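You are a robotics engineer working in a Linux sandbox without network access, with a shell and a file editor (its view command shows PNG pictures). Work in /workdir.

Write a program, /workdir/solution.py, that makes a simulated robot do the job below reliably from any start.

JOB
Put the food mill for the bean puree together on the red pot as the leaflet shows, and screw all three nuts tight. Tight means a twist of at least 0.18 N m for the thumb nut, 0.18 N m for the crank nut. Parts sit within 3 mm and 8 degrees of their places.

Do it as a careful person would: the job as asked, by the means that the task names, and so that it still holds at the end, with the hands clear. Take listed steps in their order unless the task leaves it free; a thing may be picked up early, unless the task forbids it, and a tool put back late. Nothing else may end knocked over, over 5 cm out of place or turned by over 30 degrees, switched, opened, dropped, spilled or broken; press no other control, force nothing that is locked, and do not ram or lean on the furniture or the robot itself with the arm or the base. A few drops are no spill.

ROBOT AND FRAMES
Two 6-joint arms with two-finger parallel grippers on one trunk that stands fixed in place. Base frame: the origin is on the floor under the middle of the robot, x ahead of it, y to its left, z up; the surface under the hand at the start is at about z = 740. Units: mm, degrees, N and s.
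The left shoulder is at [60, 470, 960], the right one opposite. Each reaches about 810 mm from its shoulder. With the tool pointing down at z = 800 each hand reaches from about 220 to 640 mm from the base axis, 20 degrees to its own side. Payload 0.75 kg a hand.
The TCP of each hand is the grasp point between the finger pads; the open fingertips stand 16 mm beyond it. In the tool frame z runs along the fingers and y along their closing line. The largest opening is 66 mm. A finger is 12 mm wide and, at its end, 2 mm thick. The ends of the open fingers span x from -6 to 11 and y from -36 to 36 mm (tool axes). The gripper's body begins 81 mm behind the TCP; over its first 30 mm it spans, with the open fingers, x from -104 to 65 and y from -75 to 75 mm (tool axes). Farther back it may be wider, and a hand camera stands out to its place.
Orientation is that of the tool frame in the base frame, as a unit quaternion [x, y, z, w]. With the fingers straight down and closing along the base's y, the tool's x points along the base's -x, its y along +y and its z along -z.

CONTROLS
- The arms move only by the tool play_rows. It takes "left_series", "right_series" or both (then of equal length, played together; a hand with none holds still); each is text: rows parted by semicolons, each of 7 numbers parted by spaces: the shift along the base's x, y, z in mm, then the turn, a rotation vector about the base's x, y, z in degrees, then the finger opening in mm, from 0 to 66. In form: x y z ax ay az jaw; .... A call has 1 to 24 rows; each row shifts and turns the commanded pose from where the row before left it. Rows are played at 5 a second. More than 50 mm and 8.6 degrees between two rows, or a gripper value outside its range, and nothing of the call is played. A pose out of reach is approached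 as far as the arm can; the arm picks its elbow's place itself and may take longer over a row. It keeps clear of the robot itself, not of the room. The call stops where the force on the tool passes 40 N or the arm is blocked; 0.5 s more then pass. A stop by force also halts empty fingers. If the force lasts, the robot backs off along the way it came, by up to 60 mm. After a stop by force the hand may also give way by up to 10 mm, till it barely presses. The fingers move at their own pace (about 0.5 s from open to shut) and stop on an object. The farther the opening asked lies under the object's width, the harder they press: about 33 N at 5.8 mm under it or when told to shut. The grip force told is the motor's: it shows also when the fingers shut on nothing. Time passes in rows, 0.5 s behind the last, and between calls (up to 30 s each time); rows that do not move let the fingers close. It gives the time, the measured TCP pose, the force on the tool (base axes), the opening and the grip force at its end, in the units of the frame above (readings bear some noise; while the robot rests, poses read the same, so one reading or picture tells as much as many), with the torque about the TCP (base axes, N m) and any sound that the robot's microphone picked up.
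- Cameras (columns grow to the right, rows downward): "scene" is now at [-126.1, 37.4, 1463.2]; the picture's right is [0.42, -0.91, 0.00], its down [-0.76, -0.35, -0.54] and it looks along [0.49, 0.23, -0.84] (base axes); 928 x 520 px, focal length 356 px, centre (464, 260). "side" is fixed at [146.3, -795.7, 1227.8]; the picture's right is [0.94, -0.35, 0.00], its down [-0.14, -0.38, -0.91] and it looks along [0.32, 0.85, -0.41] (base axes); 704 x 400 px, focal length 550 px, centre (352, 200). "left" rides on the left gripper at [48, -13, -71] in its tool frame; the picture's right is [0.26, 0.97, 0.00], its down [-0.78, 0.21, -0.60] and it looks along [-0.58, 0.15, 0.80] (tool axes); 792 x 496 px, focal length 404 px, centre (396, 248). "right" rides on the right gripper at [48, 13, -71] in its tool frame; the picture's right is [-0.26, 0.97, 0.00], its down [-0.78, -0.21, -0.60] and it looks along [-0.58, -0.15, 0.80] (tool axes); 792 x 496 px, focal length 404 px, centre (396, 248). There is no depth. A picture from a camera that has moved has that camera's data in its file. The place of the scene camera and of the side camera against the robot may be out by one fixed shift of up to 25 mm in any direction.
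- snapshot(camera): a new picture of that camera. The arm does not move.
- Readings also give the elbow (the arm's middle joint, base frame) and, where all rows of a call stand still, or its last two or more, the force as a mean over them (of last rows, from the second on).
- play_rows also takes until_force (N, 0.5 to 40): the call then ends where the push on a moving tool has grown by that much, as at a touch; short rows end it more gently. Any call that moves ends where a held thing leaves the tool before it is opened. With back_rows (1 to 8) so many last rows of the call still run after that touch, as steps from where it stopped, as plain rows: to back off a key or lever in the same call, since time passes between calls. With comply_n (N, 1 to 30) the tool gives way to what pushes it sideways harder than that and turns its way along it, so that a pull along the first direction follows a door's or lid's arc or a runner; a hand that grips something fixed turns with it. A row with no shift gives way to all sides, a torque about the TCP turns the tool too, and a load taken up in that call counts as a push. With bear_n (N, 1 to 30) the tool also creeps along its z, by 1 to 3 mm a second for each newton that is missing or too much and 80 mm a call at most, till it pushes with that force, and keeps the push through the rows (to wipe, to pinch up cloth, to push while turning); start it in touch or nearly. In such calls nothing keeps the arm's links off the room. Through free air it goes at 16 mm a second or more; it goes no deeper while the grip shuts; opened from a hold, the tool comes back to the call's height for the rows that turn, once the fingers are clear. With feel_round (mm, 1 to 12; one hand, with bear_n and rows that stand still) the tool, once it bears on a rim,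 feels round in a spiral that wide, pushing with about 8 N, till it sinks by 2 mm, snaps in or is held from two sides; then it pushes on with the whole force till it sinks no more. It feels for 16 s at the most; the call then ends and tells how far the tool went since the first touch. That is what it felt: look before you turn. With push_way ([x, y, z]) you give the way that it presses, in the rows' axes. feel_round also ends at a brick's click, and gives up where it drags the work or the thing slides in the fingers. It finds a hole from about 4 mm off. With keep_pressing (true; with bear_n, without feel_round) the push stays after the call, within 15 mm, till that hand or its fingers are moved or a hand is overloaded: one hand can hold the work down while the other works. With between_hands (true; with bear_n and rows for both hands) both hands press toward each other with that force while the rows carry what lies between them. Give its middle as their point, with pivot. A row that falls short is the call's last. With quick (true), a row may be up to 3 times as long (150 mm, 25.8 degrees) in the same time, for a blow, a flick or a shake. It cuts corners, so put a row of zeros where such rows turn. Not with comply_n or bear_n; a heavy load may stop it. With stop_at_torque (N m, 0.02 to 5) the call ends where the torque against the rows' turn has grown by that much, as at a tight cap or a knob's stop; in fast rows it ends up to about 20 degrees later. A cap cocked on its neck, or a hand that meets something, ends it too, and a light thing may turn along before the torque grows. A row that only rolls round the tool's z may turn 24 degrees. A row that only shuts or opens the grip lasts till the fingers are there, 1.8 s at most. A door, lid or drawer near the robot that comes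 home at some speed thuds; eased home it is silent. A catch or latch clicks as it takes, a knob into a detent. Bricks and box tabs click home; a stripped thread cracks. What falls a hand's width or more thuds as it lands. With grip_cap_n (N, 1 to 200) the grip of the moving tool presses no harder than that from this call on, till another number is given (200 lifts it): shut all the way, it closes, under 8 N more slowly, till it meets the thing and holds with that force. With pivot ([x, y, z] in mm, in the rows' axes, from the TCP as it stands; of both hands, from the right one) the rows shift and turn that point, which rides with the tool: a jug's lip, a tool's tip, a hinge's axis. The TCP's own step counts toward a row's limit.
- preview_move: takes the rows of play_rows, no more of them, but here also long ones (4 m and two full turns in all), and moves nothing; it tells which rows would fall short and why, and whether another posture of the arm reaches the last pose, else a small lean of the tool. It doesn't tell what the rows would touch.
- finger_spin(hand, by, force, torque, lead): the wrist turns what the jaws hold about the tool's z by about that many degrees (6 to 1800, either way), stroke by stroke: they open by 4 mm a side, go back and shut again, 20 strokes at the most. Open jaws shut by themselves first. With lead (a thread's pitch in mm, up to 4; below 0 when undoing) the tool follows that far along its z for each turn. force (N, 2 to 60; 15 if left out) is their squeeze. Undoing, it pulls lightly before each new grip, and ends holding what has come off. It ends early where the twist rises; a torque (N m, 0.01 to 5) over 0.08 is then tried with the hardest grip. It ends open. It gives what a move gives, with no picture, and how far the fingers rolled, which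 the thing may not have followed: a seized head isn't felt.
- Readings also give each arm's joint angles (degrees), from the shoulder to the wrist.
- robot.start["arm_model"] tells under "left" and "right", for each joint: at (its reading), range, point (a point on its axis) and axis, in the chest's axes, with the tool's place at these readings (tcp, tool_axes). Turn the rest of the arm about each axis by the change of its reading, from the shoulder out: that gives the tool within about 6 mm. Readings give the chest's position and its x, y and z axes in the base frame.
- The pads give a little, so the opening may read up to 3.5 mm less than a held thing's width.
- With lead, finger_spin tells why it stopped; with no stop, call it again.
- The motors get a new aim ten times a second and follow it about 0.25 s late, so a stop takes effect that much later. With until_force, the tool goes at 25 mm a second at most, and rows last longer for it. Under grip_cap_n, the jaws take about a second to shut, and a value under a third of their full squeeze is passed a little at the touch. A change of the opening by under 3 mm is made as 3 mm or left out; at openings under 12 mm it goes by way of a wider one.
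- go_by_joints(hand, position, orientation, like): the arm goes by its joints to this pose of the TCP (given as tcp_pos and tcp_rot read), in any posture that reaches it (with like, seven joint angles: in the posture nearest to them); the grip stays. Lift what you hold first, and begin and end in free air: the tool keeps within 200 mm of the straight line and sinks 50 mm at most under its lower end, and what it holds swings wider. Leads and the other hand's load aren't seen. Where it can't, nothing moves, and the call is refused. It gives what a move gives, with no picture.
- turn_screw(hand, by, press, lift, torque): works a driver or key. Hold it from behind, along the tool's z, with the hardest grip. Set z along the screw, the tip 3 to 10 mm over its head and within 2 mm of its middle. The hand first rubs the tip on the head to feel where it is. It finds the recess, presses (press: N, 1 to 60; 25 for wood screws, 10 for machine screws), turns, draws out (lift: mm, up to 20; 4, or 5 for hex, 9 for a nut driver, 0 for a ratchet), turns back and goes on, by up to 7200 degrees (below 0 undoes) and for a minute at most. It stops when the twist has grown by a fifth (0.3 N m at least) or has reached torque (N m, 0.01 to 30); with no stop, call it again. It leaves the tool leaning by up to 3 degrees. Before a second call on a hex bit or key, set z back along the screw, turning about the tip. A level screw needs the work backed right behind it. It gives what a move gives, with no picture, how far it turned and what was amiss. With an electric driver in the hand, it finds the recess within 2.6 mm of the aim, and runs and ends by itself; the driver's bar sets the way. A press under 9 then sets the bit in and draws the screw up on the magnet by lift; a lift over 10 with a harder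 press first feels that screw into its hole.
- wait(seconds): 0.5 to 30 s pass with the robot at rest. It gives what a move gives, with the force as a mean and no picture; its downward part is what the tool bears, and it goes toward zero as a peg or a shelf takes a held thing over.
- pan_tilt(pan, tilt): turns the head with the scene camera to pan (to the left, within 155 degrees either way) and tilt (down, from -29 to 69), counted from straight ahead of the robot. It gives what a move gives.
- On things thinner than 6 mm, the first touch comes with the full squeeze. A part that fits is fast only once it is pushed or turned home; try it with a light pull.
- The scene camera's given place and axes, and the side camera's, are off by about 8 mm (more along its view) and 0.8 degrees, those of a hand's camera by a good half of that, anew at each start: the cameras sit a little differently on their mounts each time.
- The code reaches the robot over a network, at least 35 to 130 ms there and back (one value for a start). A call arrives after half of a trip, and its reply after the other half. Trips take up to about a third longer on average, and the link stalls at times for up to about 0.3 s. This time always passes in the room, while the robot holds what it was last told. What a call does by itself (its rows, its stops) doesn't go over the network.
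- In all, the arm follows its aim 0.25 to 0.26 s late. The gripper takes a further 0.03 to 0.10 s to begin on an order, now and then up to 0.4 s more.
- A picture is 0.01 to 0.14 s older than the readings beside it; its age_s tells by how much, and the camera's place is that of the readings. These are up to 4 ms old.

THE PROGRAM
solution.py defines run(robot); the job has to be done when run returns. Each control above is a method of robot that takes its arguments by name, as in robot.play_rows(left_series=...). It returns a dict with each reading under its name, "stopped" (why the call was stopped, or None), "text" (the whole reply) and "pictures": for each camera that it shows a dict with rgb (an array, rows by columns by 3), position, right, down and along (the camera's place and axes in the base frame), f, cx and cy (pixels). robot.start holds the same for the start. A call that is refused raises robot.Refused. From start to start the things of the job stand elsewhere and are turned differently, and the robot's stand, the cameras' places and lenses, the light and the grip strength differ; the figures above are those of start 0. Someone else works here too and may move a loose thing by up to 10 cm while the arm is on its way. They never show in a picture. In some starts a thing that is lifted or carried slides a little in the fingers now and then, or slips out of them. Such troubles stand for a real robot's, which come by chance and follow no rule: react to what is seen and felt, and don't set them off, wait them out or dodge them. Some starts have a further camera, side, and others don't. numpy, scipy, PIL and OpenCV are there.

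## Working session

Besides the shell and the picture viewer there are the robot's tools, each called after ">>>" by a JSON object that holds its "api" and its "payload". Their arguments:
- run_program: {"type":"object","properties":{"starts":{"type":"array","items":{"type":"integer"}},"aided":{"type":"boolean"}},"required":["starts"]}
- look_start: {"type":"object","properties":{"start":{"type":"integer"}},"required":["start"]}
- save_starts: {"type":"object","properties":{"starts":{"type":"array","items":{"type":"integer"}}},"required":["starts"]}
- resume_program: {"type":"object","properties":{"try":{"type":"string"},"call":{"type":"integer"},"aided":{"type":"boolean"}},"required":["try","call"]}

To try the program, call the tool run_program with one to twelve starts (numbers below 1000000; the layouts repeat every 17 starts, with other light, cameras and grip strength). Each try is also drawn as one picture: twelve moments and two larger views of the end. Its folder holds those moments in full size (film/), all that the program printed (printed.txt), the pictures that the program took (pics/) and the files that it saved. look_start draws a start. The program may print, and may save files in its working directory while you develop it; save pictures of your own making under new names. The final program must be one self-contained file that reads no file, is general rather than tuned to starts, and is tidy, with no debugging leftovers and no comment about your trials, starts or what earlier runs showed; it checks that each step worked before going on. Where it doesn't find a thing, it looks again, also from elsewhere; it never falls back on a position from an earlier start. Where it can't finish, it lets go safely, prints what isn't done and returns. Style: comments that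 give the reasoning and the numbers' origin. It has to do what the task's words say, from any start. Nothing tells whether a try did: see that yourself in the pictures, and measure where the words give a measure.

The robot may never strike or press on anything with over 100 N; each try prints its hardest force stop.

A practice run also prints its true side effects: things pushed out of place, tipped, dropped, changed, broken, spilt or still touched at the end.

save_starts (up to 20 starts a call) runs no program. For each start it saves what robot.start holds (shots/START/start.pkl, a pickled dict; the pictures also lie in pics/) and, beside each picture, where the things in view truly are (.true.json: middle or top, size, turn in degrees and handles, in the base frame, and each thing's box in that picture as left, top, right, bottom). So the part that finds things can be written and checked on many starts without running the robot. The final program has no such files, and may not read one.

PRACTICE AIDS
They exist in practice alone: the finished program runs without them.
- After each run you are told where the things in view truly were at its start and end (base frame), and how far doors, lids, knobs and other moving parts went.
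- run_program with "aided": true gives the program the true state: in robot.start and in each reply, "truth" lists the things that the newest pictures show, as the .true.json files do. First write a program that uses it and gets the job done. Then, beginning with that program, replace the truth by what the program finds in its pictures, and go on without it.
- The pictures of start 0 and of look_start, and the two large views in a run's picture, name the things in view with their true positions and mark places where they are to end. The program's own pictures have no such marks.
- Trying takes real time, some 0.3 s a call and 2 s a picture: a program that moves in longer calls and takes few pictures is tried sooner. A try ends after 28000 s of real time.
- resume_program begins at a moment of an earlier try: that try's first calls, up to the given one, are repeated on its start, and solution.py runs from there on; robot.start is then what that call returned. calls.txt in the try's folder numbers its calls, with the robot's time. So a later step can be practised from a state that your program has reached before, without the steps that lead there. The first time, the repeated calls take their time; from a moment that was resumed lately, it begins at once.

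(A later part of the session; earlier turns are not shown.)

```bash
cd /workdir && cat src/d_vision.py src/e_world.py
```

```text
# ----------------------------------------------------------------------------------------
# Pictures, and fitting a model's edges to them.
# ----------------------------------------------------------------------------------------

class View:
    """One picture with what was read when it was taken."""

    def __init__(self, camera, picture, joints=None):
        self.camera, self.joints = camera, joints
        self.rgb = np.asarray(picture['rgb'])
        self.f = float(picture['f'])
        self.centre = np.array([picture['cx'], picture['cy']], float) - 0.5
        self.given = np.eye(4)
        u, _, vt = np.linalg.svd(np.array([picture['right'], picture['down'], picture['along']]).T)
        self.given[:3, :3], self.given[:3, 3] = u @ vt, picture['position']
        self.blocked = np.zeros(self.rgb.shape[:2], np.uint8)
        self.find_slopes()

    def find_slopes(self):
        # On a log scale an edge is about as strong in shadow as in sunlight.
        soft = cv2.GaussianBlur(self.rgb.astype(np.float32), (0, 0), 0.9)
        level = np.log(soft + 0.35 * soft.mean() + 10)
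        self.slopes = [cv2.Scharr(level, -1, 1, 0) / 32, cv2.Scharr(level, -1, 0, 1) / 32]

    def reduced(self, scale):
        """A copy with `scale` times as many pixels each way."""
        view = copy.copy(self)
        view.rgb, view.blocked = (cv2.resize(layer, None, fx=scale, fy=scale,
                                             interpolation=cv2.INTER_AREA)
                                  for layer in (self.rgb, self.blocked))
        view.f, view.centre = self.f * scale, (self.centre + 0.5) * scale - 0.5
        view.find_slopes()
        return view

    def project(self, points):
        return points[..., :2] / np.maximum(points[..., 2:], 1.) * self.f + self.centre

    def block(self, points, margin):
        """Mark the convex hull of these points (camera frame) as covered."""
        hull = cv2.convexHull(np.clip(self.project(points), -2e4, 2e4).astype(np.int32))
        cv2.fillConvexPoly(self.blocked, hull, 1)
        cv2.polylines(self.blocked, [hull], True, 1, 2 * margin + 1)

    def is_open(self, pixels):
        """Which of the pixels lie in the picture and aren't covered."""
        height, width = self.blocked.shape
        u, v = np.rint(pixels[..., 0]).astype(int), np.rint(pixels[..., 1]).astype(int)
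        inside = (u >= 2) & (v >= 2) & (u < width - 2) & (v < height - 2)
        return inside & (self.blocked[v * inside, u * inside] == 0)

    def edge_strength(self, pixels, normals):
        """The colour slope across the lines with these normals; 0 for edges that run otherwise."""
        grid = pixels.astype(np.float32)
        dx, dy = (cv2.remap(s, grid, None, cv2.INTER_LINEAR) for s in self.slopes)
        nx, ny = normals[:, 0, None, None], normals[:, 1, None, None]
        across, along = ((dx * nx + dy * ny) ** 2).sum(2), ((dy * nx - dx * ny) ** 2).sum(2)
        return np.sqrt(across) * (across / (across + along + 1e-9)) ** 3


class Outline:
    """The edge points of a shape at pose T (camera frame) that the picture can show."""

    def __init__(self, view, shape, T, others=()):
        eye = inv(T)[:3, 3]
        points, tangents = shape.edges(eye)
        seen = carried(T, points)
        keep = (seen[:, 2] > 25) & ~shape.hides(points, eye)
        self.possible = int(keep.sum())
        for other, T_other in others:
            back = inv(T_other)
            keep &= ~other.hides(carried(back, seen), back[:3, 3])
        pixels = view.project(seen)
        run = view.project(seen + 0.01 * tangents @ T[:3, :3].T) - pixels
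        length = np.linalg.norm(run, axis=1)
        # An edge that points at the camera shrinks to a dot and tells nothing.
        keep &= view.is_open(pixels) & (length > 0.002 * view.f / np.maximum(seen[:, 2], 1))
        self.keep = keep
        self.points, self.pixels, seen = points[keep], pixels[keep], seen[keep]
        self.normals = run[keep, ::-1] * (1, -1) / length[keep, None]
        # How far each point moves along its normal for a change of T.
        push = np.c_[self.normals, -(self.normals * seen[:, :2]).sum(1) / seen[:, 2]]
        push = (push * view.f / seen[:, 2:]) @ T[:3, :3]
        self.gain = np.c_[push, np.cross(self.points, push) * RAD]

    def __len__(self):
        return len(self.points)

    def profiles(self, view, reach, step):
        """Edge strength along each normal, from -reach to reach pixels."""
        offsets = np.arange(-reach, reach + step / 2, step)
        pixels = self.pixels[:, None] + offsets[:, None] * self.normals[:, None]
        return offsets, view.edge_strength(pixels, self.normals) * view.is_open(pixels)


FAINT_EDGE = 0.03       # log-colour slope per pixel: above the wood's grain and the sensor's


def nearest_edges(view, outline, reach):
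    """For each outline point: the offset of the best edge close by, and a weight from 0 to 1."""
    offsets, strength = outline.profiles(view, reach + 0.5, 0.5)
    left, mid, right = strength[:, :-2], strength[:, 1:-1], strength[:, 2:]
    worth = (mid >= left) * (mid > right) * mid ** 2 / (mid ** 2 + FAINT_EDGE ** 2)
    best = np.argmax(worth * np.sqrt(mid) * np.exp(-2 * (offsets[1:-1] / reach) ** 2), axis=1)
    a, b, c, weight = (x[np.arange(len(best)), best] for x in (left, mid, right, worth))
    fraction = np.clip((a - c) / np.minimum(2 * (a - 2 * b + c), -1e-9), -0.5, 0.5)
    return offsets[1:-1][best] + 0.5 * fraction, weight


def best_change(view, outline, mean, spread):
    """The change of pose that lays the outline on most edges, by annealed sampling from the
    prior (mean, spread). It looks at all points at once, so single wrong edges don't catch it."""
    rng = np.random.default_rng(0)
    gain = outline.gain @ spread
    wobble = np.linalg.norm(gain, axis=1)
    reach = int(np.clip(3 * wobble.max() + 3, 4, 40))
    _, strength = outline.profiles(view, reach, 0.5)
    peaks = strength >= cv2.dilate(strength, np.ones((1, 5), np.uint8))
    worth = (peaks * strength ** 2 / (strength ** 2 + FAINT_EDGE ** 2)).astype(np.float32)
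    base, rows = outline.gain @ mean + reach, np.arange(len(outline))
    draws = rng.standard_normal((1200, 6))
    width = max(float(np.median(wobble)) / 2.5, 1.)
    while True:
        lobe = np.exp(-0.5 * (np.arange(-int(6 * width), int(6 * width) + 1) / (2 * width)) ** 2)
        padded = np.pad(worth, ((0, 0), (len(lobe) // 2,) * 2))
        reward = np.max([w * padded[:, i:i + worth.shape[1]] for i, w in enumerate(lobe)], axis=0)
        for _ in range(2):
            where = np.clip(np.rint(2 * (base + draws @ gain.T)), 0, 4 * reach).astype(int)
            # The prior only breaks ties: three sigma cost what 4 % of the outline bring.
            score = reward[rows, where].mean(1) - 0.004 * (draws ** 2).sum(1)
            elite = draws[np.argsort(-score)[:60]]
            step = (elite[rng.integers(60, size=1140)] - elite[rng.integers(60, size=1140)])
            draws = np.vstack([elite, elite[rng.integers(60, size=1140)]
                               + step * rng.uniform(0.1, 0.8, (1140, 1))])
        if width <= 0.7:
            return mean + spread @ elite[0]
        width = max(width / 1.6, 0.7)


def best_yaw(view, part, T, others):
    """T, turned about the part's axis so that most of the outline lies on edges. This is for
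    parts that are round but for a few small features."""
    def support(yaw):
        outline = Outline(view, part.shape, T @ upright((0, 0, 0), yaw), others)
        if len(outline) < 12:
            return 0.
        offset, weight = nearest_edges(view, outline, 3.)
        # A point that the picture can't show counts as much as one that is hardly borne out.
        return np.sum(weight * np.exp(-0.5 * (offset / 1.5) ** 2) - 0.25)

    return T @ upright((0, 0, 0), max(np.arange(0, part.period, part.period / 120), key=support))


class Fit:
    """A shape fitted to a picture. Near the pose T (camera frame), the edges ask for
    root @ change = wish, each row with unit variance. `support` is the share of the
    outline that lies on an edge, `shown` the share that the picture can show at all."""

    def __init__(self, view, shape, guess, covariance, others=()):
        self.camera, self.joints, self.given = view.camera, view.joints, view.given
        self.T, self.support, self.shown = guess, 0., 0.
        spread = np.linalg.cholesky(covariance + 1e-8 * np.eye(6))
        firmness = np.linalg.inv(spread @ spread.T)
        outline = Outline(view, shape, guess, others)
        if len(outline) < 12:
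            return
        self.T = nudged(guess, best_change(view, outline, np.zeros(6), spread))
        for reach in (4., 3., 2.5, 2.):
            outline = Outline(view, shape, self.T, others)
            if len(outline) < 12:
                return
            offset, weight = nearest_edges(view, outline, reach)
            back, change = change_between(self.T, guess), np.zeros(6)
            # Neighbouring points share the model's errors: they count as 40 at 0.6 px each.
            scale = min(1., 40 / len(outline)) / 0.6 ** 2
            for _ in range(5):
                miss = offset - outline.gain @ change
                trust = scale * weight / (1 + (miss / (0.35 * reach)) ** 2) ** 2
                normal = outline.gain.T @ (trust[:, None] * outline.gain)
                pull = outline.gain.T @ (trust * offset)
                change = np.linalg.solve(normal + firmness, pull + firmness @ back)
            self.T = nudged(self.T, change)
        self.root = np.linalg.cholesky(normal + 1e-7 * np.eye(6)).T
        self.wish = np.linalg.solve(self.root.T, pull - normal @ change)
        self.support = float(np.mean(weight * np.exp(-0.5 * (miss / 1.2) ** 2)))
        self.shown = len(outline) / outline.possible


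# ----------------------------------------------------------------------------------------
# Where things are and how the robot is really built: one least-squares problem over all fits.
# ----------------------------------------------------------------------------------------

class Chain:
    """The joints of one arm: waist, shoulder, elbow, forearm roll, wrist pitch, wrist roll.
    With all at zero the arm points straight up. Lengths come from the robot's arm_model."""

    def __init__(self, start, hand):
        model = start['arm_model'][hand]
        used = [i for i, (low, high) in enumerate(model['range']) if high > low]
        points = np.array(model['point'], float)[used]
        self.limits = np.array(model['range'], float)[used]
        self.shoulder = points[1] + np.rint(start['chest position'])
        self.sense = float(np.sign(model['axis'][0][2]))       # the left arm is a mirror image
        self.upper, self.fore = norm(points[2] - points[1]), norm(points[4] - points[2])
        self.hand = norm(model['tcp'] - points[4])
        # The elbow stands to the front of the upper arm's line by this angle.
        self.crook = np.arccos((points[2] - points[1])[2] / self.upper) / RAD
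        forward = heading(self.sense * model['at'][0]) @ (points[2] - points[1])
        self.crook = np.sign(forward) * self.crook - model['at'][1]

    def frames(self, q):
        """The pose of each joint's link, and last that of the tool."""
        s, T, out = self.sense, pose(self.shoulder), []
        elbow = self.upper * np.array([np.sin(self.crook * RAD), 0, np.cos(self.crook * RAD)])
        for place, turn in (((0, 0, 0), (0, 0, s * q[0])), ((0, 0, 0), (0, q[1], 0)),
                            (elbow, (0, q[2], 0)), ((0, 0, self.fore), (0, 0, s * q[3])),
                            ((0, 0, 0), (0, q[4], 0)), ((0, 0, self.hand), (0, 0, s * q[5]))):
            T = T @ pose(place, turn)
            out.append(T)
        return out

    def tool(self, q):
        return self.frames(q)[-1]

    def axes(self, q):
        """Direction of each joint's axis, and a point on it."""
        F = self.frames(q)
        return (np.array([f[:3, 1] if i in (1, 2, 4) else self.sense * f[:3, 2]
                          for i, f in enumerate(F)]), np.array([f[:3, 3] for f in F]))

    def stretch(self, T):
        """Distance from the shoulder to the wrist when the tool is at T."""
        return norm(T[:3, 3] - self.hand * T[:3, 2] - self.shoulder)

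    def joints(self, T):
        """The joint angles (elbow up, wrist bent down) for tool pose T, or for the nearest."""
        wrist = T[:3, 3] - self.hand * T[:3, 2] - self.shoulder
        a, b, waist = self.upper, self.fore, bearing(wrist)
        bend = np.arccos(np.clip((wrist @ wrist - a * a - b * b) / (2 * a * b), -1, 1))
        rise = np.arctan2(norm(wrist[:2]), wrist[2]) - np.arctan2(b * np.sin(bend),
                                                                  a + b * np.cos(bend))
        M = (inv(upright((0, 0, 0), waist) @ pose(turn=(0, (rise + bend) / RAD, 0))) @ T)
        return np.array([self.sense * waist, rise / RAD - self.crook, bend / RAD + self.crook,
                         self.sense * bearing(M[:2, 2]), np.arccos(np.clip(M[2, 2], -1, 1)) / RAD,
                         self.sense * bearing((-M[2, 0], M[2, 1]))])

    def levers(self, q):
        """How far elbow, wrist and TCP stand out beyond the joint before them, in metres."""
        F = self.frames(q)
        return np.diff([F[0][:3, 0] @ F[i][:3, 3] for i in (1, 2, 4, 5)]) / 1000

    def weight(self, q):
        """Gravity's torque on shoulder, elbow and wrist pitch, each about 1 at full stretch."""
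        upper, fore, hand = self.levers(q)
        return np.array([0, 1.8 * upper + 1.3 * fore + 0.4 * hand, 2.8 * fore + 0.8 * hand, 0,
                         5 * hand, 0])


class Thing:
    """A part for as long as it stays put: on the table, on other parts or in a hand."""

    def __init__(self, part, T, sigma, hand=None, rise=None):
        """T is in the base frame, and `sigma` tells how sure it is along the part's own axes;
        `rise` is the height above the table, if known. In a `hand`, both go by the tool's
        axes, and the part pivots between the pads."""
        self.part, self.T, self.hand, self.rise = part, T, hand, rise
        self.prior, spread = T, np.diag(np.array(sigma, float))
        if hand:
            R, lever = T[:3, :3].T, T[:3, 3] - PAD
            spread = np.block([[R, R @ np.cross(np.eye(3), lever).T * RAD], [0 * R, R]]) @ spread
        self.firmness, self.fits = np.linalg.inv(spread @ spread.T), []
        # Its covariance if the robot's unknowns were known, and how it follows them.
        self.covariance = self.follows = None
        self.covered = False                    # by other parts, so that pictures can't tell of it

    @property
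    def place(self):
        return self.T[:3, 3].copy()


class World:
    """The unknowns are the table's height, each camera's place on its mount, each arm's joint
    zeros, sag and stand, and the pose of every Thing."""

    MOUNT, ZERO, SAG, STAND = slice(0, 6), slice(6, 12), slice(12, 18), slice(18, 24)
    # Priors, from the errors that the robot's description gives for cameras and readings.
    ARM_SIGMA = ([4, 4, 4, .5, .5, .5] + [1, 1, 1, 2, 2, 2.5] + [1e-3, .2, .2, 1e-3, .2, 1e-3]
                 + [2, 2, 1, .15, .15, 1e-3])
    HEAD_SIGMA = [15, 15, 15, .8, .8, .8] + [1e-3] * 18
    JITTER = np.array([.15, .15, .15, .04, .04, .04])          # of one picture's camera pose

    def __init__(self, start):
        self.chains = {hand: Chain(start, hand) for hand in ('left', 'right')}
        self.mounts = {}
        for hand in self.chains:
            tool = from_quaternion(start[hand + '_tcp_pos'], start[hand + '_tcp_rot'])
            self.mounts[hand] = inv(tool) @ View(hand, start['pictures'][hand]).given
        self.first = {'left': 1, 'right': 25, 'scene': 49}
        sigma = np.array([4.] + 2 * self.ARM_SIGMA + self.HEAD_SIGMA)
        self.values, self.covariance = np.zeros(len(sigma)), np.diag(sigma ** 2)
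        # The normal equations of the priors and of the Things that are no more.
        self.firmness, self.pull = np.diag(sigma ** -2), np.zeros(len(sigma))
        self.things = []

    @property
    def table(self):
        return 740. + self.values[0]

    def errors(self, camera):
        return self.values[self.first[camera]:self.first[camera] + 24]

    def true_joints(self, hand, q):
        errors = self.errors(hand)
        return q + errors[self.ZERO] + errors[self.SAG] * self.chains[hand].weight(q)

    def stand(self, hand):
        base = pose(self.chains[hand].shoulder)
        return nudged(base, self.errors(hand)[self.STAND]) @ inv(base)

    def tool(self, hand, q):
        """Where the tool truly is when the joints read q."""
        return self.stand(hand) @ self.chains[hand].tool(self.true_joints(hand, q))

    def joints_for(self, hand, T):
        """What the joints read when the tool truly is at T."""
        true = self.chains[hand].joints(inv(self.stand(hand)) @ T)
        return 2 * true - self.true_joints(hand, true)

    def mount(self, hand):
        return nudged(self.mounts[hand], self.errors(hand)[self.MOUNT])

    def eye(self, view):
        """Where the camera truly was."""
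        if view.joints is None:
            return nudged(view.given, self.errors('scene')[self.MOUNT])
        return self.tool(view.camera, view.joints) @ self.mount(view.camera)

    def seen_from(self, view, thing):
        """The thing's pose in the camera's frame."""
        return inv(self.mount(view.camera) if thing.hand else self.eye(view)) @ thing.T

    def add(self, thing):
        if thing.rise is not None:
            thing.T = shifted(thing.T, UP * (self.table + thing.rise - thing.T[2, 3]))
        self.things.append(thing)
        self.condense(thing)
        return thing

    def keep_only(self, things):
        """Of the other Things, keep just what their fits tell about the robot."""
        for thing in [thing for thing in self.things if thing not in things]:
            H, g, _ = self.condense(thing)
            self.firmness, self.pull = self.firmness + H, self.pull + g + H @ self.values
            self.things.remove(thing)

    def sensitivity(self, view, thing):
        """The thing's pose in the camera's frame, and how it changes with the robot's unknowns
        and with the camera's own jitter."""
        T = self.seen_from(view, thing)

        def about(axes, points):                # the camera turns: the thing goes the other way
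            return np.c_[np.cross(axes, points) * RAD, -axes].T

        def frame_moves(F):
            slide = np.r_[-F[:3, :3], np.zeros((3, 3))]
            return np.c_[slide, about(F[:3, :3].T, F[:3, 3])]

        whole = np.zeros((6, len(self.values)))
        J = whole[:, self.first[view.camera]:]
        J[:, self.MOUNT] = frame_moves(inv(T))
        if view.joints is not None and not thing.hand:
            chain = self.chains[view.camera]
            axes, points = chain.axes(self.true_joints(view.camera, view.joints))
            local = inv(thing.T) @ self.stand(view.camera)
            J[:, self.ZERO] = about(axes @ local[:3, :3].T, carried(local, points))
            J[:, self.SAG] = J[:, self.ZERO] * chain.weight(view.joints)
            J[:, self.STAND] = frame_moves(local @ pose(chain.shoulder))
        return T, whole, J[:, self.MOUNT] * self.JITTER * (0.5 if thing.hand else 1)

    def expect(self, view, thing):
        """The pose in which the picture should show the thing, and its covariance."""
        T, J, jitter = self.sensitivity(view, thing)
        J = J + thing.follows
        return T, J @ self.covariance @ J.T + thing.covariance + jitter @ jitter.T

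    def condense(self, thing, fresh=None):
        """The normal equations that the thing gives for the robot's unknowns once its own are
        eliminated, and its own step. A fit that disagrees with the others counts less."""
        n = len(self.values)
        H, g, firm = np.zeros((n + 6, n + 6)), np.zeros(n + 6), thing.firmness.copy()
        if thing.rise is not None:
            pair, tie, firm[2, 2] = [0, n + 2], np.array([1, -1]) * firm[2, 2], 0
            H[np.ix_(pair, pair)] += np.array([tie, -tie])
            g[pair] += tie * (thing.T[2, 3] - self.table - thing.rise)
        H[n:, n:] += firm
        g[n:] += firm @ change_between(thing.T, thing.prior)
        for fit in thing.fits:
            T, J, jitter = self.sensitivity(fit, thing)
            noise = fit.root @ jitter
            white = np.linalg.inv(np.linalg.cholesky(np.eye(6) + noise @ noise.T))
            miss = white @ (fit.wish - fit.root @ change_between(fit.T, T))
            J = white @ fit.root @ np.c_[J, np.eye(6)]
            weight = 1. if fit is fresh else 1 / (1 + miss @ miss / 25)
            H, g = H + weight * J.T @ J, g + weight * J.T @ miss
        thing.covariance = np.linalg.inv(H[n:, n:])
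        thing.follows = -thing.covariance @ H[n:, :n]
        step = thing.covariance @ g[n:]
        return H[:n, :n] + H[:n, n:] @ thing.follows, g[:n] - H[:n, n:] @ step, step

    def learn(self, thing, fit):
        """Take in one more fit, by two Gauss-Newton steps."""
        thing.fits.append(fit)
        for fresh in (fit, None):
            Hs, gs, steps = zip(*(self.condense(other, fresh) for other in self.things))
            self.covariance = np.linalg.inv(self.firmness + sum(Hs))
            change = self.covariance @ (self.pull - self.firmness @ self.values + sum(gs))
            self.values += change
            for other, step in zip(self.things, steps):
                other.T = nudged(other.T, step + other.follows @ change)
```

```bash
cd /workdir && cat src/f_arm.py src/g_find.py src/h_plan.py
```

```text
# ----------------------------------------------------------------------------------------
# Moving an arm whose joints are soft and have friction.
# ----------------------------------------------------------------------------------------

class Trouble(Exception):
    """A step didn't work; the text says what was seen or felt."""


class Arm:
    """A joint rests anywhere within a dead band round its aim, and that band sags with the
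    load. So each aim leads the wanted angle by the sag and by half the band, and the rest is
    corrected from the readings. Only changes of the aim are sent, never the aim itself."""

    # Degrees, from the difference between commanded and read angles.
    SAG = np.array([0, -1.55, -.75, 0, 0, 0])
    BAND, BAND_PER_LOAD = np.array([.2, .05, .45, .12, .12, .25]), np.array([0, .93, 0, 0, 0, 0])
    # Turning a big joint back by less than this is less exact than making up for it elsewhere.
    LEAST_RETURN = np.array([.25, .25, .5, .04, .04, .1])
    # What errors cost: 1 mm sideways as much as 2.5 mm of height, 2 degrees of lean, 0.5 of yaw.
    COST = np.array([1, 1, .4, .5, .5, 2])
    OPEN = 66.

    def __init__(self, robot, world, hand):
        self.robot, self.world, self.hand, self.chain = robot, world, hand, world.chains[hand]
        self.jaw = self.OPEN
        self.take_over(robot.start)

    def read(self, reply):
        T = from_quaternion(reply[self.hand + '_tcp_pos'], reply[self.hand + '_tcp_rot'])
        self.q, self.width = self.chain.joints(T), reply[self.hand + '_gripper_width']
        self.twist = -float(T[:3, 2] @ reply[self.hand + '_ft_torque'])     # what the hand exerts
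        return reply

    def take_over(self, reply):
        """After a call in which the robot chose the aim, assume it is the read pose."""
        self.read(reply)
        self.way = np.zeros(6)
        self.aim = self.q + self.lead(self.q, self.way)
        return reply

    @property
    def tool(self):
        return self.world.tool(self.hand, self.q)

    def band(self, q):
        return self.BAND + self.BAND_PER_LOAD * np.abs(self.chain.weight(q))

    def lead(self, q, way):
        return self.SAG * self.chain.weight(q) + way * self.band(q)

    def play(self, steps, **options):
        rows = ['%.3f %.3f %.3f %.4f %.4f %.4f %.1f' % (*step, self.jaw) for step in steps]
        for first in range(0, len(rows), 24):
            series = {self.hand + '_series': ';'.join(rows[first:first + 24])}
            reply = self.read(self.robot.play_rows(**series, **options))
            if reply['stopped']:
                self.take_over(reply)
                if 'stop_at_torque' in options:
                    break
                raise Trouble('the %s arm was stopped: %s' % (self.hand, reply['stopped']))
        return reply

    def follow(self, path, rest, touching=False):
        """Run through the joint angles in `path`, a row each, then stand for `rest` rows.
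        Unless the tool may be touching something, the lag is then taken to be the dead band."""
        start, way = self.q, self.way.copy()
        moved, before, aims = np.zeros(6, bool), self.q, [self.aim]
        for q in path:
            moving = np.abs(q - before) > 1e-4
            way[moving], moved = np.sign(q - before)[moving], moved | moving
            if before is start:                 # take up the slack before anything moves
                aims.append(np.where(moving, start + self.lead(start, way), self.aim))
            aims.append(np.where(moved, q + self.lead(q, way), self.aim))
            before = q
        steps, poses = [], [self.chain.tool(aim) for aim in aims]
        for A, B in zip(poses, poses[1:]):
            step = np.r_[(B - A)[:3, 3], rotvec((B @ inv(A))[:3, :3])]
            count = int(np.ceil(max(norm(step[:3]) / 48, norm(step[3:]) / 8.4, 1e-6)))
            steps += [step / count] * count
        self.aim, self.way = aims[-1], way
        self.play(steps + [np.zeros(6)] * rest)
        if not touching:
            self.aim = np.where(moved, self.q + self.lead(self.q, way), self.aim)

    def swing(self, T, speed=40., rest=3):
        """A long move: round the waist, so that it neither cuts through the arm's own stand
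        nor rolls the wrist past its stop. `speed` is the most mm in a row."""
        start, goal, free = self.q, self.world.joints_for(self.hand, T), np.r_[0, 1, 1, 1, 1, 0]
        A, B = self.chain.tool(start * free), self.chain.tool(goal * free)
        turn = np.abs(goal - start)
        if turn[3] > 40:                        # a straight path might straighten the wrist
            free = 0 * free
        length = norm((B - A)[:3, 3]) + turn[0] * RAD * norm((A + B)[:2, 3] / 2
                                                              - self.chain.shoulder[:2])
        angle = norm(change_between(A, B)[3:]) + abs(goal[5] - start[5] - goal[0] + start[0])
        count = int(np.ceil(max(length / speed, angle / min(8., speed / 4)))) + 2
        # The first and last two rows are shorter, so that a held part isn't jerked.
        pace = np.minimum(np.minimum(np.arange(count), np.arange(count)[::-1]) + 1, 3)
        self.follow([np.where(free, self.chain.joints(blend(A, B, share)),
                              start + share * (goal - start))
                     for share in np.cumsum(pace) / pace.sum()], rest)

    def toward(self, T, point):
        """Joint angles that bring `point` (tool frame) to its place under T and spare the
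        joints tiny returns."""
        goal = self.world.joints_for(self.hand, T)
        step = goal - self.q
        axes, points = self.chain.axes(goal)
        tip = carried(self.chain.tool(goal), point)
        J = self.COST[:, None] * np.c_[np.cross(axes, tip - points) * RAD, axes].T
        hold, wanted = np.zeros(6, bool), J @ step
        for _ in range(3):
            hold |= np.abs(step) < np.where(step * self.way > 0, 0.03, self.LEAST_RETURN)
            A = J * ~hold
            start = (goal - self.q) * ~hold
            step = start + np.linalg.solve(A.T @ A + 0.05 * np.eye(6), A.T @ (wanted - A @ start))
        return self.q + step

    def glide(self, T, point=(0, 0, 0), speed=6., rest=3, touching=False):
        """A short, straight move."""
        goal = self.toward(T, point)
        A, B = self.chain.tool(self.q), self.chain.tool(goal)
        change = change_between(A, B)
        count = int(np.ceil(max(norm(change[:3]), 3 * norm(change[3:]), 1e-6) / speed))
        still = np.abs(goal - self.q) < 1e-6
        path = [np.where(still, self.q, self.chain.joints(blend(A, B, (i + 1) / count)))
                for i in range(count)]
        self.follow(path, rest, touching)

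    def error(self, T, point=(0, 0, 0)):
        """How far `point` (base axes) and the tool's turn are from their places under T."""
        tool = self.tool
        return np.r_[carried(tool, point) - carried(T, point), rotvec((tool @ inv(T))[:3, :3])]

    def settle(self, T, point=(0, 0, 0), within=0.3, tries=6):
        """Correct until `point` is within so many mm sideways; height and lean count less."""
        for _ in range(tries):
            error = self.error(T, point)
            if (norm(error[:2]) < within and abs(error[2]) < 1 + 5 * within
                    and norm(error[3:5]) < 0.6 + within and abs(error[5]) < 0.05 + within):
                return True
            self.glide(T, point, speed=3.)
        return False

    def haul(self, T, within):
        """Bring the tool to T against a drag: aim beyond T by as much as it has lagged."""
        beyond = T
        for _ in range(4):
            if norm(self.error(T)[:2]) < within:
                break
            beyond = shifted(beyond, -np.r_[np.clip(self.error(T)[:2], -10, 10), 0])
            self.glide(beyond, speed=3., touching=True)
        self.follow([self.q], 1)                # let the pull go before the fingers do

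    @property
    def rolled(self):
        """The last joint's angle about the tool's z, which is clockwise seen from above."""
        return self.chain.sense * self.q[5]

    def roll(self, to, rate=23.5, **options):
        """Turn the last joint alone, by `rate` degrees a row."""
        angle, axis = to - self.rolled, self.chain.tool(self.aim)[:3, 2]
        count = int(np.ceil(abs(angle) / rate + 1e-6))
        reply = self.play([np.r_[0, 0, 0, axis * angle / count]] * count, **options)
        self.aim[5], self.way[5] = self.q[5], 0
        return reply

    def grip(self, opening, force=200):
        """Set the fingers and tell the opening that they reach."""
        self.jaw = float(np.clip(opening, 0, self.OPEN))
        self.play([np.zeros(6)], grip_cap_n=force)
        return self.width

    def look(self):
        picture = self.robot.snapshot(camera=self.hand)['pictures'][self.hand]
        return View(self.hand, picture, self.q)


# ----------------------------------------------------------------------------------------
# Finding parts whose place isn't known: by their edges and colours, and by the calm round them.
# ----------------------------------------------------------------------------------------

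PLATFORM = (186., 836.)                         # front edge and top of the plate under the arms
WORK_AREA = np.array([(170., -620.), (760., 820.)])            # x and y of all that arms reach
LEAFLET_AREA = WORK_AREA + [(400, 0), (200, 0)]                # it stands behind the parts

# Points on each part's surface, by their colour. The parts are looked for in this order.
MARKS = {
    POT: {'red': circle(95.5, 50, 16), 'pale': np.r_[circle(45, 6), circle(88, 60)]},
    LEAFLET: {'pale': [(x, .61 * z - 93, z) for x in (-190, -60, 60, 190) for z in (15, 120, 240)]},
    BOWL: {'dark': [(x, y, 77) for x in (-138, -115, 115, 138) for y in (-7, 7)]},
    PADDLE: {'pale': circle(40, 14, 12), 'dark': circle(10.5, 29.5)},
    SIEVE: {'pale': np.r_[circle(48, 3.5), circle(28, 3.5), circle(11, 3.5)]},
    BAR: {'pale': [(x, 0, 10.2) for x in (-95, -70, -45, -20, 20, 45, 70, 95)]},
    CRANK: {'pale': [(x, y, 9) for x in (14, 28, 42) for y in (-5, 5)],
            'warm': [(KNOB, 0, 46.5)]},
    BUSH: {'pale': np.r_[circle(12.3, 24), circle(9.5, 41.2)]},
    CRANK_NUT: {'red': circle(6, 22.2, 4)},
    THUMB_NUT: {'dark': circle(6, 19, 4)},      # last, since any dark hole looks much like one
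}


@functools.lru_cache(maxsize=None)
def surroundings(part):
    """Points on the table, about 13 mm outside the part."""
    if part is LEAFLET:
        return np.array([(x, -106, 0) for x in np.linspace(-200, 200, 7)]
                        + [(x, .61 * z - 92, z) for x in (-228, 228) for z in range(0, 150, 25)])
    rings = part.bodies
    points = np.vstack([circle(r + 13, 0, 12) + (x, y, 0) for x, y, _, r, _ in rings])
    apart = np.hypot(points[:, :1] - rings[:, 0], points[:, 1:2] - rings[:, 1]) - rings[:, 3]
    points = points[apart.min(1) > 11]
    return points[::len(points) // 16 + 1]


def grid(low, high, step):
    """Points of the plane z = 0, as an array of rows by columns by 3."""
    x, y = (np.arange(low[i], high[i] + step / 4, step) for i in (0, 1))
    return np.stack(np.meshgrid(x, y, [0.], indexing='ij'), -1)[:, :, 0]


class Finder:
    """Maps of one picture, at about 2.5 mm a pixel, in which many poses are scored at once."""

    DIRECTIONS = 8

    def __init__(self, world, view):
        self.table, self.eye = world.table, world.eye(view)
        self.view = view.reduced(min(1., (self.eye[2, 3] - self.table) / view.f / 2))
        dx, dy = self.view.slopes
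        edges = []
        for normal in circle(1, 0, 2 * self.DIRECTIONS)[:self.DIRECTIONS]:
            across = ((dx * normal[0] + dy * normal[1]) ** 2).sum(2)
            along = ((dy * normal[0] - dx * normal[1]) ** 2).sum(2)
            square = across * (across / (across + along + 1e-9)) ** 6
            edges.append(cv2.GaussianBlur(square / (square + (1.5 * FAINT_EDGE) ** 2), (0, 0), 0.7))
        # Steel and plastic are neutral and wood is warm, though hardly so in the window's glare.
        # That glare also greys black parts, so dark means darker than what is round it.
        r, g, b = cv2.GaussianBlur(self.view.rgb.astype(np.float32), (0, 0), 0.6).transpose(2, 0, 1)
        self.warmth, self.rosiness = (r - b) / (r + b + 20), (r - g) / (r + g + 20)
        red, warm = ramp(self.rosiness - .45 * self.warmth, .06, .14), ramp(self.warmth, .07, .19)
        backdrop = cv2.morphologyEx(np.ascontiguousarray(r), cv2.MORPH_CLOSE, np.ones((25, 25)))
        dark, plain = ramp(r / (backdrop + 1), .8, .55), (1 - red) * (1 - warm)
        colours = {'red': red, 'warm': warm * (1 - red), 'dark': plain * dark,
                   'pale': plain * ramp(r / np.median(r), .35, .6) * (1 - .6 * dark),
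                   'calm': 1 - np.max(edges, axis=0)}
        self.layer = {name: self.DIRECTIONS + i for i, name in enumerate(colours)}
        self.maps = np.array(edges + list(colours.values()), np.float32)
        self.cover([(x, y, PLATFORM[1]) for x in (60, PLATFORM[0]) for y in (-560, 560)])

    def cover(self, points):
        """Nothing is to be found within the convex hull of these points."""
        points = carried(inv(self.eye), points)
        if points[:, 2].min() > 20:
            self.view.block(points, 0)
        blocked = self.view.blocked > 0
        blocked[[0, -1]] = blocked[:, [0, -1]] = True
        self.maps[:, blocked] = -1

    def explain(self, part, T):
        """The part is known to be at T: no other can be found in its pixels."""
        if part is LEAFLET:
            return self.cover(carried(T, part.shape.points))
        for x, y, _, radius, top in part.bodies:
            self.cover(carried(T, np.r_[circle(.9 * radius, 0, 12), circle(radius, top, 12)]
                               + (x, y, 0)))

    def pixels(self, points, shifts):
        """Row and column of each point after each shift."""
        back = inv(self.eye)
        seen = (carried(back, points).T[:, None].astype(np.float32)
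                + (back[:3, :3] @ shifts.T)[..., None].astype(np.float32))
        zoom = self.view.f / np.maximum(seen[2], 1)
        return tuple(np.clip(seen[i] * zoom + np.float32(self.view.centre[i] + .5), 0,
                             self.maps.shape[2 - i] - 1).astype(np.int32) for i in (1, 0))

    def mean(self, layers, points, shifts):
        """The maps' mean at the points, for each shift. Covered points weigh a third."""
        values = self.maps[(layers, *self.pixels(points, shifts))]
        covered = (values < 0).sum(1)
        return (values.sum(1) + covered) / (len(points) - covered * 2 / 3 + 1e-3)

    def table_top(self):
        """The outline of the wooden table within the work area."""
        places = grid(*WORK_AREA, 4.)
        where = self.pixels([self.table * UP], places.reshape(-1, 3))
        warmth = self.warmth[where] * (self.rosiness[where] > .03)
        wood = (warmth > .6 * np.percentile(warmth, 80)).reshape(places.shape[:2]).astype(np.uint8)
        wood = cv2.morphologyEx(wood, cv2.MORPH_OPEN, np.ones((13, 13)))       # drops its legs
        return cv2.convexHull(places[wood > 0][:, :2].astype(np.float32))

    def likeness(self, part, T, shifts, colours):
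        """How well the colours at these points of the part agree, after each shift."""
        eye, score = (inv(T) @ self.eye)[:3, 3], 1.
        for colour, points in colours.items():
            points = np.array(points, float)
            points = carried(T, points[~part.shape.hides(points, eye)])
            score = score * (.2 + .8 * self.mean(self.layer[colour], points, shifts))
        return score

    def scores(self, part, T, shifts, most_points):
        """How well the part's edges and colours agree at T, moved by each of the shifts."""
        eye, seen = (inv(T) @ self.eye)[:3, 3], inv(self.eye) @ T
        points, tangents = part.shape.edges(eye)
        keep = np.flatnonzero(~part.shape.hides(points, eye))
        keep = keep[::len(keep) // most_points + 1]
        run = (self.view.project(carried(seen, points[keep] + tangents[keep]))
               - self.view.project(carried(seen, points[keep])))
        layers = np.rint(np.arctan2(-run[:, 0], run[:, 1]) / np.pi * self.DIRECTIONS).astype(int)
        return (self.mean(layers % self.DIRECTIONS, carried(T, points[keep]), shifts)
                * self.likeness(part, T, shifts, MARKS[part]))

    def search(self, part, area, allowed=None):
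        """A few likely (score, pose) pairs for the part on the table, with its x and y within
        the area and near the `allowed` outline."""
        def best_of(place, step, shifts, roughly):
            # The leaflet faces the robot.
            yaws = np.arange(-120, -60, 3) if part is LEAFLET else np.arange(0, part.period or 1, step)
            poses = [upright(place, yaw) for yaw in yaws]
            scores = np.array([self.scores(part, T, shifts, 40 if roughly else 400) for T in poses])
            turn, around = scores.argmax(0), {'calm': surroundings(part)}
            scores = scores.max(0)
            for k in np.unique(turn):
                scores[turn == k] *= self.likeness(part, poses[k], shifts[turn == k], around)
            i = np.argmax(scores)
            return float(scores[i]), shifted(poses[turn[i]], shifts[i])

        step, found = 5 if part is BAR else 12, []
        tile = grid((-80, -80), (75, 75), 5.).reshape(-1, 3)
        for place in grid(area[0] + 80, area[1] + 79, 160.).reshape(-1, 3) + self.table * UP:
            shifts = tile[[np.all(p < area[1]) and (
                allowed is None or cv2.pointPolygonTest(allowed, tuple(p), True) > -25)
                for p in (place + tile)[:, :2]]]
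            if len(shifts):
                found.append(best_of(place, step, shifts, True))
        near = grid((-4.5, -4.5), (4.5, 4.5), 1.5).reshape(-1, 3)
        return [best_of(T[:3, 3], step / 2, near, False)
                for _, T in sorted(found, key=lambda entry: -entry[0])[:3]]


# ----------------------------------------------------------------------------------------
# Choosing grasps and places: what is in reach, and what keeps the hand clear.
# ----------------------------------------------------------------------------------------

DOWN = pose(turn=(0, 180, 0))
FORK = np.array([3., 0, 7])     # where the knob lies between the fingers, in the tool's frame
REACH = 588.            # shoulder to wrist; the arm is straight at 606, and soft just before


def level(T):
    """The tool pose T, set straight down."""
    return upright(T[:3, 3], yaw_of(T @ DOWN)) @ DOWN


@functools.lru_cache(maxsize=None)
def hand_points(opening):
    """Points on the outside of the gripper, in the tool's frame."""
    points = []
    for depth in np.arange(0, 97, 6.):          # the fingers widen from the tips to their slides
        back, front = max(-1.8 - .36 * depth, -25), 7.8 + .21 * depth if depth < 45 else 32
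        points += [(x, side * (opening / 2 + y), FINGERTIP - depth)
                   for x in np.linspace(back, front, 2 + int(depth / 18)) for side in (1, -1)
                   for y in (0, min(2.5 + .43 * depth, 31))]
    points += [(x, y, -81) for x in np.linspace(-104, 65, 13) for y in np.linspace(-75, 75, 11)]
    points += [(x, y, -58) for x in (40, 53, 66) for y in (-28, -14, 0, 14, 28)]       # camera
    points += [(*(60 * heading(a))[:2], z) for a in range(0, 360, 45) for z in (-140, -210)]
    return np.array(points)


def bodies_at(part, T):
    """The part's rings (x, y, inner radius, outer radius, top) in the base frame."""
    rings = part.bodies.copy()
    tops = carried(T, rings[:, [0, 1, 4]])
    rings[:, :2], rings[:, 4] = tops[:, :2], tops[:, 2]
    return rings


def gap_between(these, those):
    """The least distance between two sets of rings in plan view."""
    apart = np.hypot(these[:, :1] - those[:, 0], these[:, 1:2] - those[:, 1])
    return float((apart - these[:, 3:4] - those[:, 3]).min())


class Room:
    """What a hand must keep clear of. Hands come from above, so everything counts as solid
    from its top down."""

    def __init__(self, world, things, reserved=(), spare=0.):
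        """`reserved` are further rings that have to stay free. Plans for later keep `spare` mm
        in hand, since things will then be measured a little differently."""
        self.world, self.spare = world, spare
        stands = [(*chain.shoulder[:2], 0, 75, 1000) for chain in world.chains.values()]
        self.rings = np.vstack([stands, *reserved] + [bodies_at(t.part, t.T) for t in things])

    def gaps(self, T, opening):
        """The hand's distance from each ring and from the platform."""
        points, rings = carried(T, hand_points(round(opening))), self.rings
        rings = rings[np.linalg.norm(rings[:, :2] - T[:2, 3], axis=1) < rings[:, 3] + 260]
        radius = np.hypot(points[:, :1] - rings[:, 0], points[:, 1:2] - rings[:, 1])
        aside = np.maximum(np.maximum(rings[:, 2] - radius, radius - rings[:, 3]), 0)
        above = np.maximum(points[:, 2:] - rings[:, 4], 0)
        platform = np.hypot(*np.maximum(points[:, ::2] - PLATFORM, 0).T).min()
        return np.r_[np.hypot(aside, above).min(0), platform]

    def gap_round(self, part, T):
        """How far the part, standing at T, is from the others in plan view."""
        own = bodies_at(part, T)
        return min(gap_between(own, self.rings), (own[:, 0] - own[:, 3]).min() - PLATFORM[0])

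    def cost(self, hand, T, opening, least_gap=5.):
        """How awkward the tool pose is; infinite if it is out of reach or too tight."""
        chain = self.world.chains[hand]
        if chain.stretch(T) >= REACH - 2 * self.spare:
            return np.inf
        q = self.world.joints_for(hand, T)
        play = np.minimum(q - chain.limits[:, 0], chain.limits[:, 1] - q)
        if q[4] < 14 or abs(q[3]) > 140 or np.any(play < (8, 3, 8, 8, 8, 8)):
            return np.inf
        gaps = self.gaps(T, opening)
        if gaps.min() < least_gap + self.spare:
            return np.inf
        return (float(np.sum(np.maximum(24 - gaps, 0) ** 2)) / 20 + (abs(q[3]) + abs(q[5])) / 40
                + max(25 - q[4], 0) / 2 + max(chain.stretch(T) - 540, 0) / 10)


class Grasp:
    """A tool pose `G` in a part's frame: turned by `yaw`, tilted about the closing line so as
    to reach farther, and leaning across it so as to keep clear of something."""

    def __init__(self, grip, yaw, tilt=0., lean=0.):
        self.grip, self.yaw, self.tilt, self.lean = grip, yaw, tilt, lean
        R = upright((0, 0, 0), yaw) @ pose(turn=(0, -tilt, 0)) @ pose(turn=(lean, 0, 0)) @ DOWN
        corners = [(x, y * (grip.opening / 2 + 2.5), FINGERTIP)
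                   for x in (-1.8, 7.8) for y in (1, -1)]
        lowest = carried(R, corners)[:, 2].min()
        self.G = shifted(R, grip.place - np.r_[carried(R, grip.pad)[:2], lowest])
        self.cost = abs(tilt) / 3 + abs(lean)

    @property
    def held(self):
        """The part's pose in the tool's frame: the flat pads square it up when they close."""
        return inv(Grasp(self.grip, self.yaw, self.tilt).G)


@functools.lru_cache(maxsize=None)
def grasps(part, for_fitting):
    """Parts are fitted with the tool upright; they are only carried over with a tilt."""
    found = []
    for grip in part.grips:
        if grip.for_fitting or not for_fitting:
            tilts = (0,) if for_fitting else (0, 10, 20, 28, 35, -10, -20, -28)
            leans = (0, 8, -8) if part in (BAR, CRANK) and grip.for_fitting else (0,)
            found += [Grasp(grip, yaw, tilt, lean)
                      for tilt in tilts for yaw in grip.yaws for lean in leans]
    return found


def turns(part):
    """The turns about its axis after which the part is the same as before."""
    return range(0, 360, part.period or 15)


def best_turn(room, part, seat, held, opening, rolls=(-180, 180)):
    """The cost and the pose of the part for the handiest way to lay it on its seat, with the
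    wrist's roll within the given range."""
    chain, choices = room.world.chains['left'], []
    for turn in turns(part):
        T = seat @ upright((0, 0, 0), turn)
        handy = rolls[0] < chain.sense * chain.joints(T @ inv(held))[5] < rolls[1]
        choices.append((room.cost('left', T @ inv(held), opening, 0) if handy else np.inf, T))
    return min(choices, key=lambda choice: choice[0])


def crank_side(world, T):
    """Of the two ways along the bar of a mill at T, the one toward the right shoulder."""
    toward = bearing(world.chains['right'].shoulder - T[:3, 3])
    return toward + wrap(yaw_of(T) - toward, 180)


def mill_at(world, T):
    """The rings of the whole mill on a pot at T."""
    T = upright(T[:3, 3], crank_side(world, T))
    parts = [(BOWL, 0), (PADDLE, 0), (CRANK, 0), (THUMB_NUT, STUD), (THUMB_NUT, -STUD)]
    return np.vstack([bodies_at(POT, T)] + [bodies_at(part, T @ pose((x, 0, SEAT[part])))
                                            for part, x in parts])


def fork_round_knob(room, crank):
    """The cost and the pose for the right hand to reach in from the side, its camera on top
    and its fingers either side of the crank's knob. The left hand needs the room above."""
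    knob, choices = carried(crank, (KNOB, 0, 37)), []
    for aside in range(-45, 46, 5):
        for pitch in (15, 20):
            R = (upright((0, 0, 0), yaw_of(crank) + 180 + aside) @ pose(turn=(0, 90 + pitch, 0))
                 @ upright((0, 0, 0), 180))
            T = shifted(R, knob - carried(R, FORK))
            choices.append((room.cost('right', T, 30, 2) + abs(aside) / 6 + pitch / 5, T))
    return min(choices, key=lambda choice: choice[0])


def fitting_grasp(room, part, T, seat):
    """The left hand's best grasp of the part at T for laying it on its seat, or None."""
    best, least = None, np.inf
    for grasp in grasps(part, True):
        cost = grasp.cost + room.cost('left', T @ grasp.G, grasp.grip.opening)
        if cost < least and part.period and seat is not None:
            cost += best_turn(room, part, seat, grasp.held, grasp.grip.opening)[0]
        if cost < least:
            best, least = grasp, cost
    return best


def carrying_grasps(room, hand, part, T):
    """The hand's possible grasps of the part at T: the best for each grip and tilt."""
    best = {}
    for grasp in grasps(part, False):
        key = (id(grasp.grip), grasp.tilt)
        cost = grasp.cost + room.cost(hand, T @ grasp.G, grasp.grip.opening)
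        if cost < best.get(key, (np.inf,))[0]:
            best[key] = (cost, grasp)
    return sorted(best.values(), key=lambda choice: choice[0])


UPRIGHT, TILTED, RIGHT_HAND = 0, 1, 2           # a part's ways to be taken, the handiest first


def can_take(room, way, part, T, seat=None):
    if way == UPRIGHT:
        return fitting_grasp(room, part, T, seat) is not None
    return any(room.cost('left' if way == TILTED else 'right', T @ grasp.G, grasp.grip.opening)
               < np.inf for grasp in grasps(part, False))


def plan_carry(room, hand, part, T, spots, suits):
    """A grasp at T and a pose on one of the (ranked) spots that `suits`, or None."""
    choices, best, least = carrying_grasps(room, hand, part, T), None, np.inf
    shoulder = room.world.chains[hand].shoulder
    for spot_cost, spot in spots:
        # The part turns with the arm's waist, and the wrist can add to that.
        swing = bearing(spot - shoulder) - bearing(T[:3, 3] - shoulder)
        for grasp_cost, grasp in choices:
            for turn in (0, 25, -25, 50, -50, 90, -90):
                if spot_cost + grasp_cost >= least:
                    break
                there = upright(spot, yaw_of(T) + swing + turn)
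                there = there @ pose(-grasp.grip.place * (1, 1, 0))
                if room.gap_round(part, there) < 10:
                    continue
                cost = spot_cost + grasp_cost + room.cost(hand, there @ grasp.G, grasp.grip.opening)
                if cost < least and suits(there):
                    best, least = (grasp, there), cost
                    break
    return best
```

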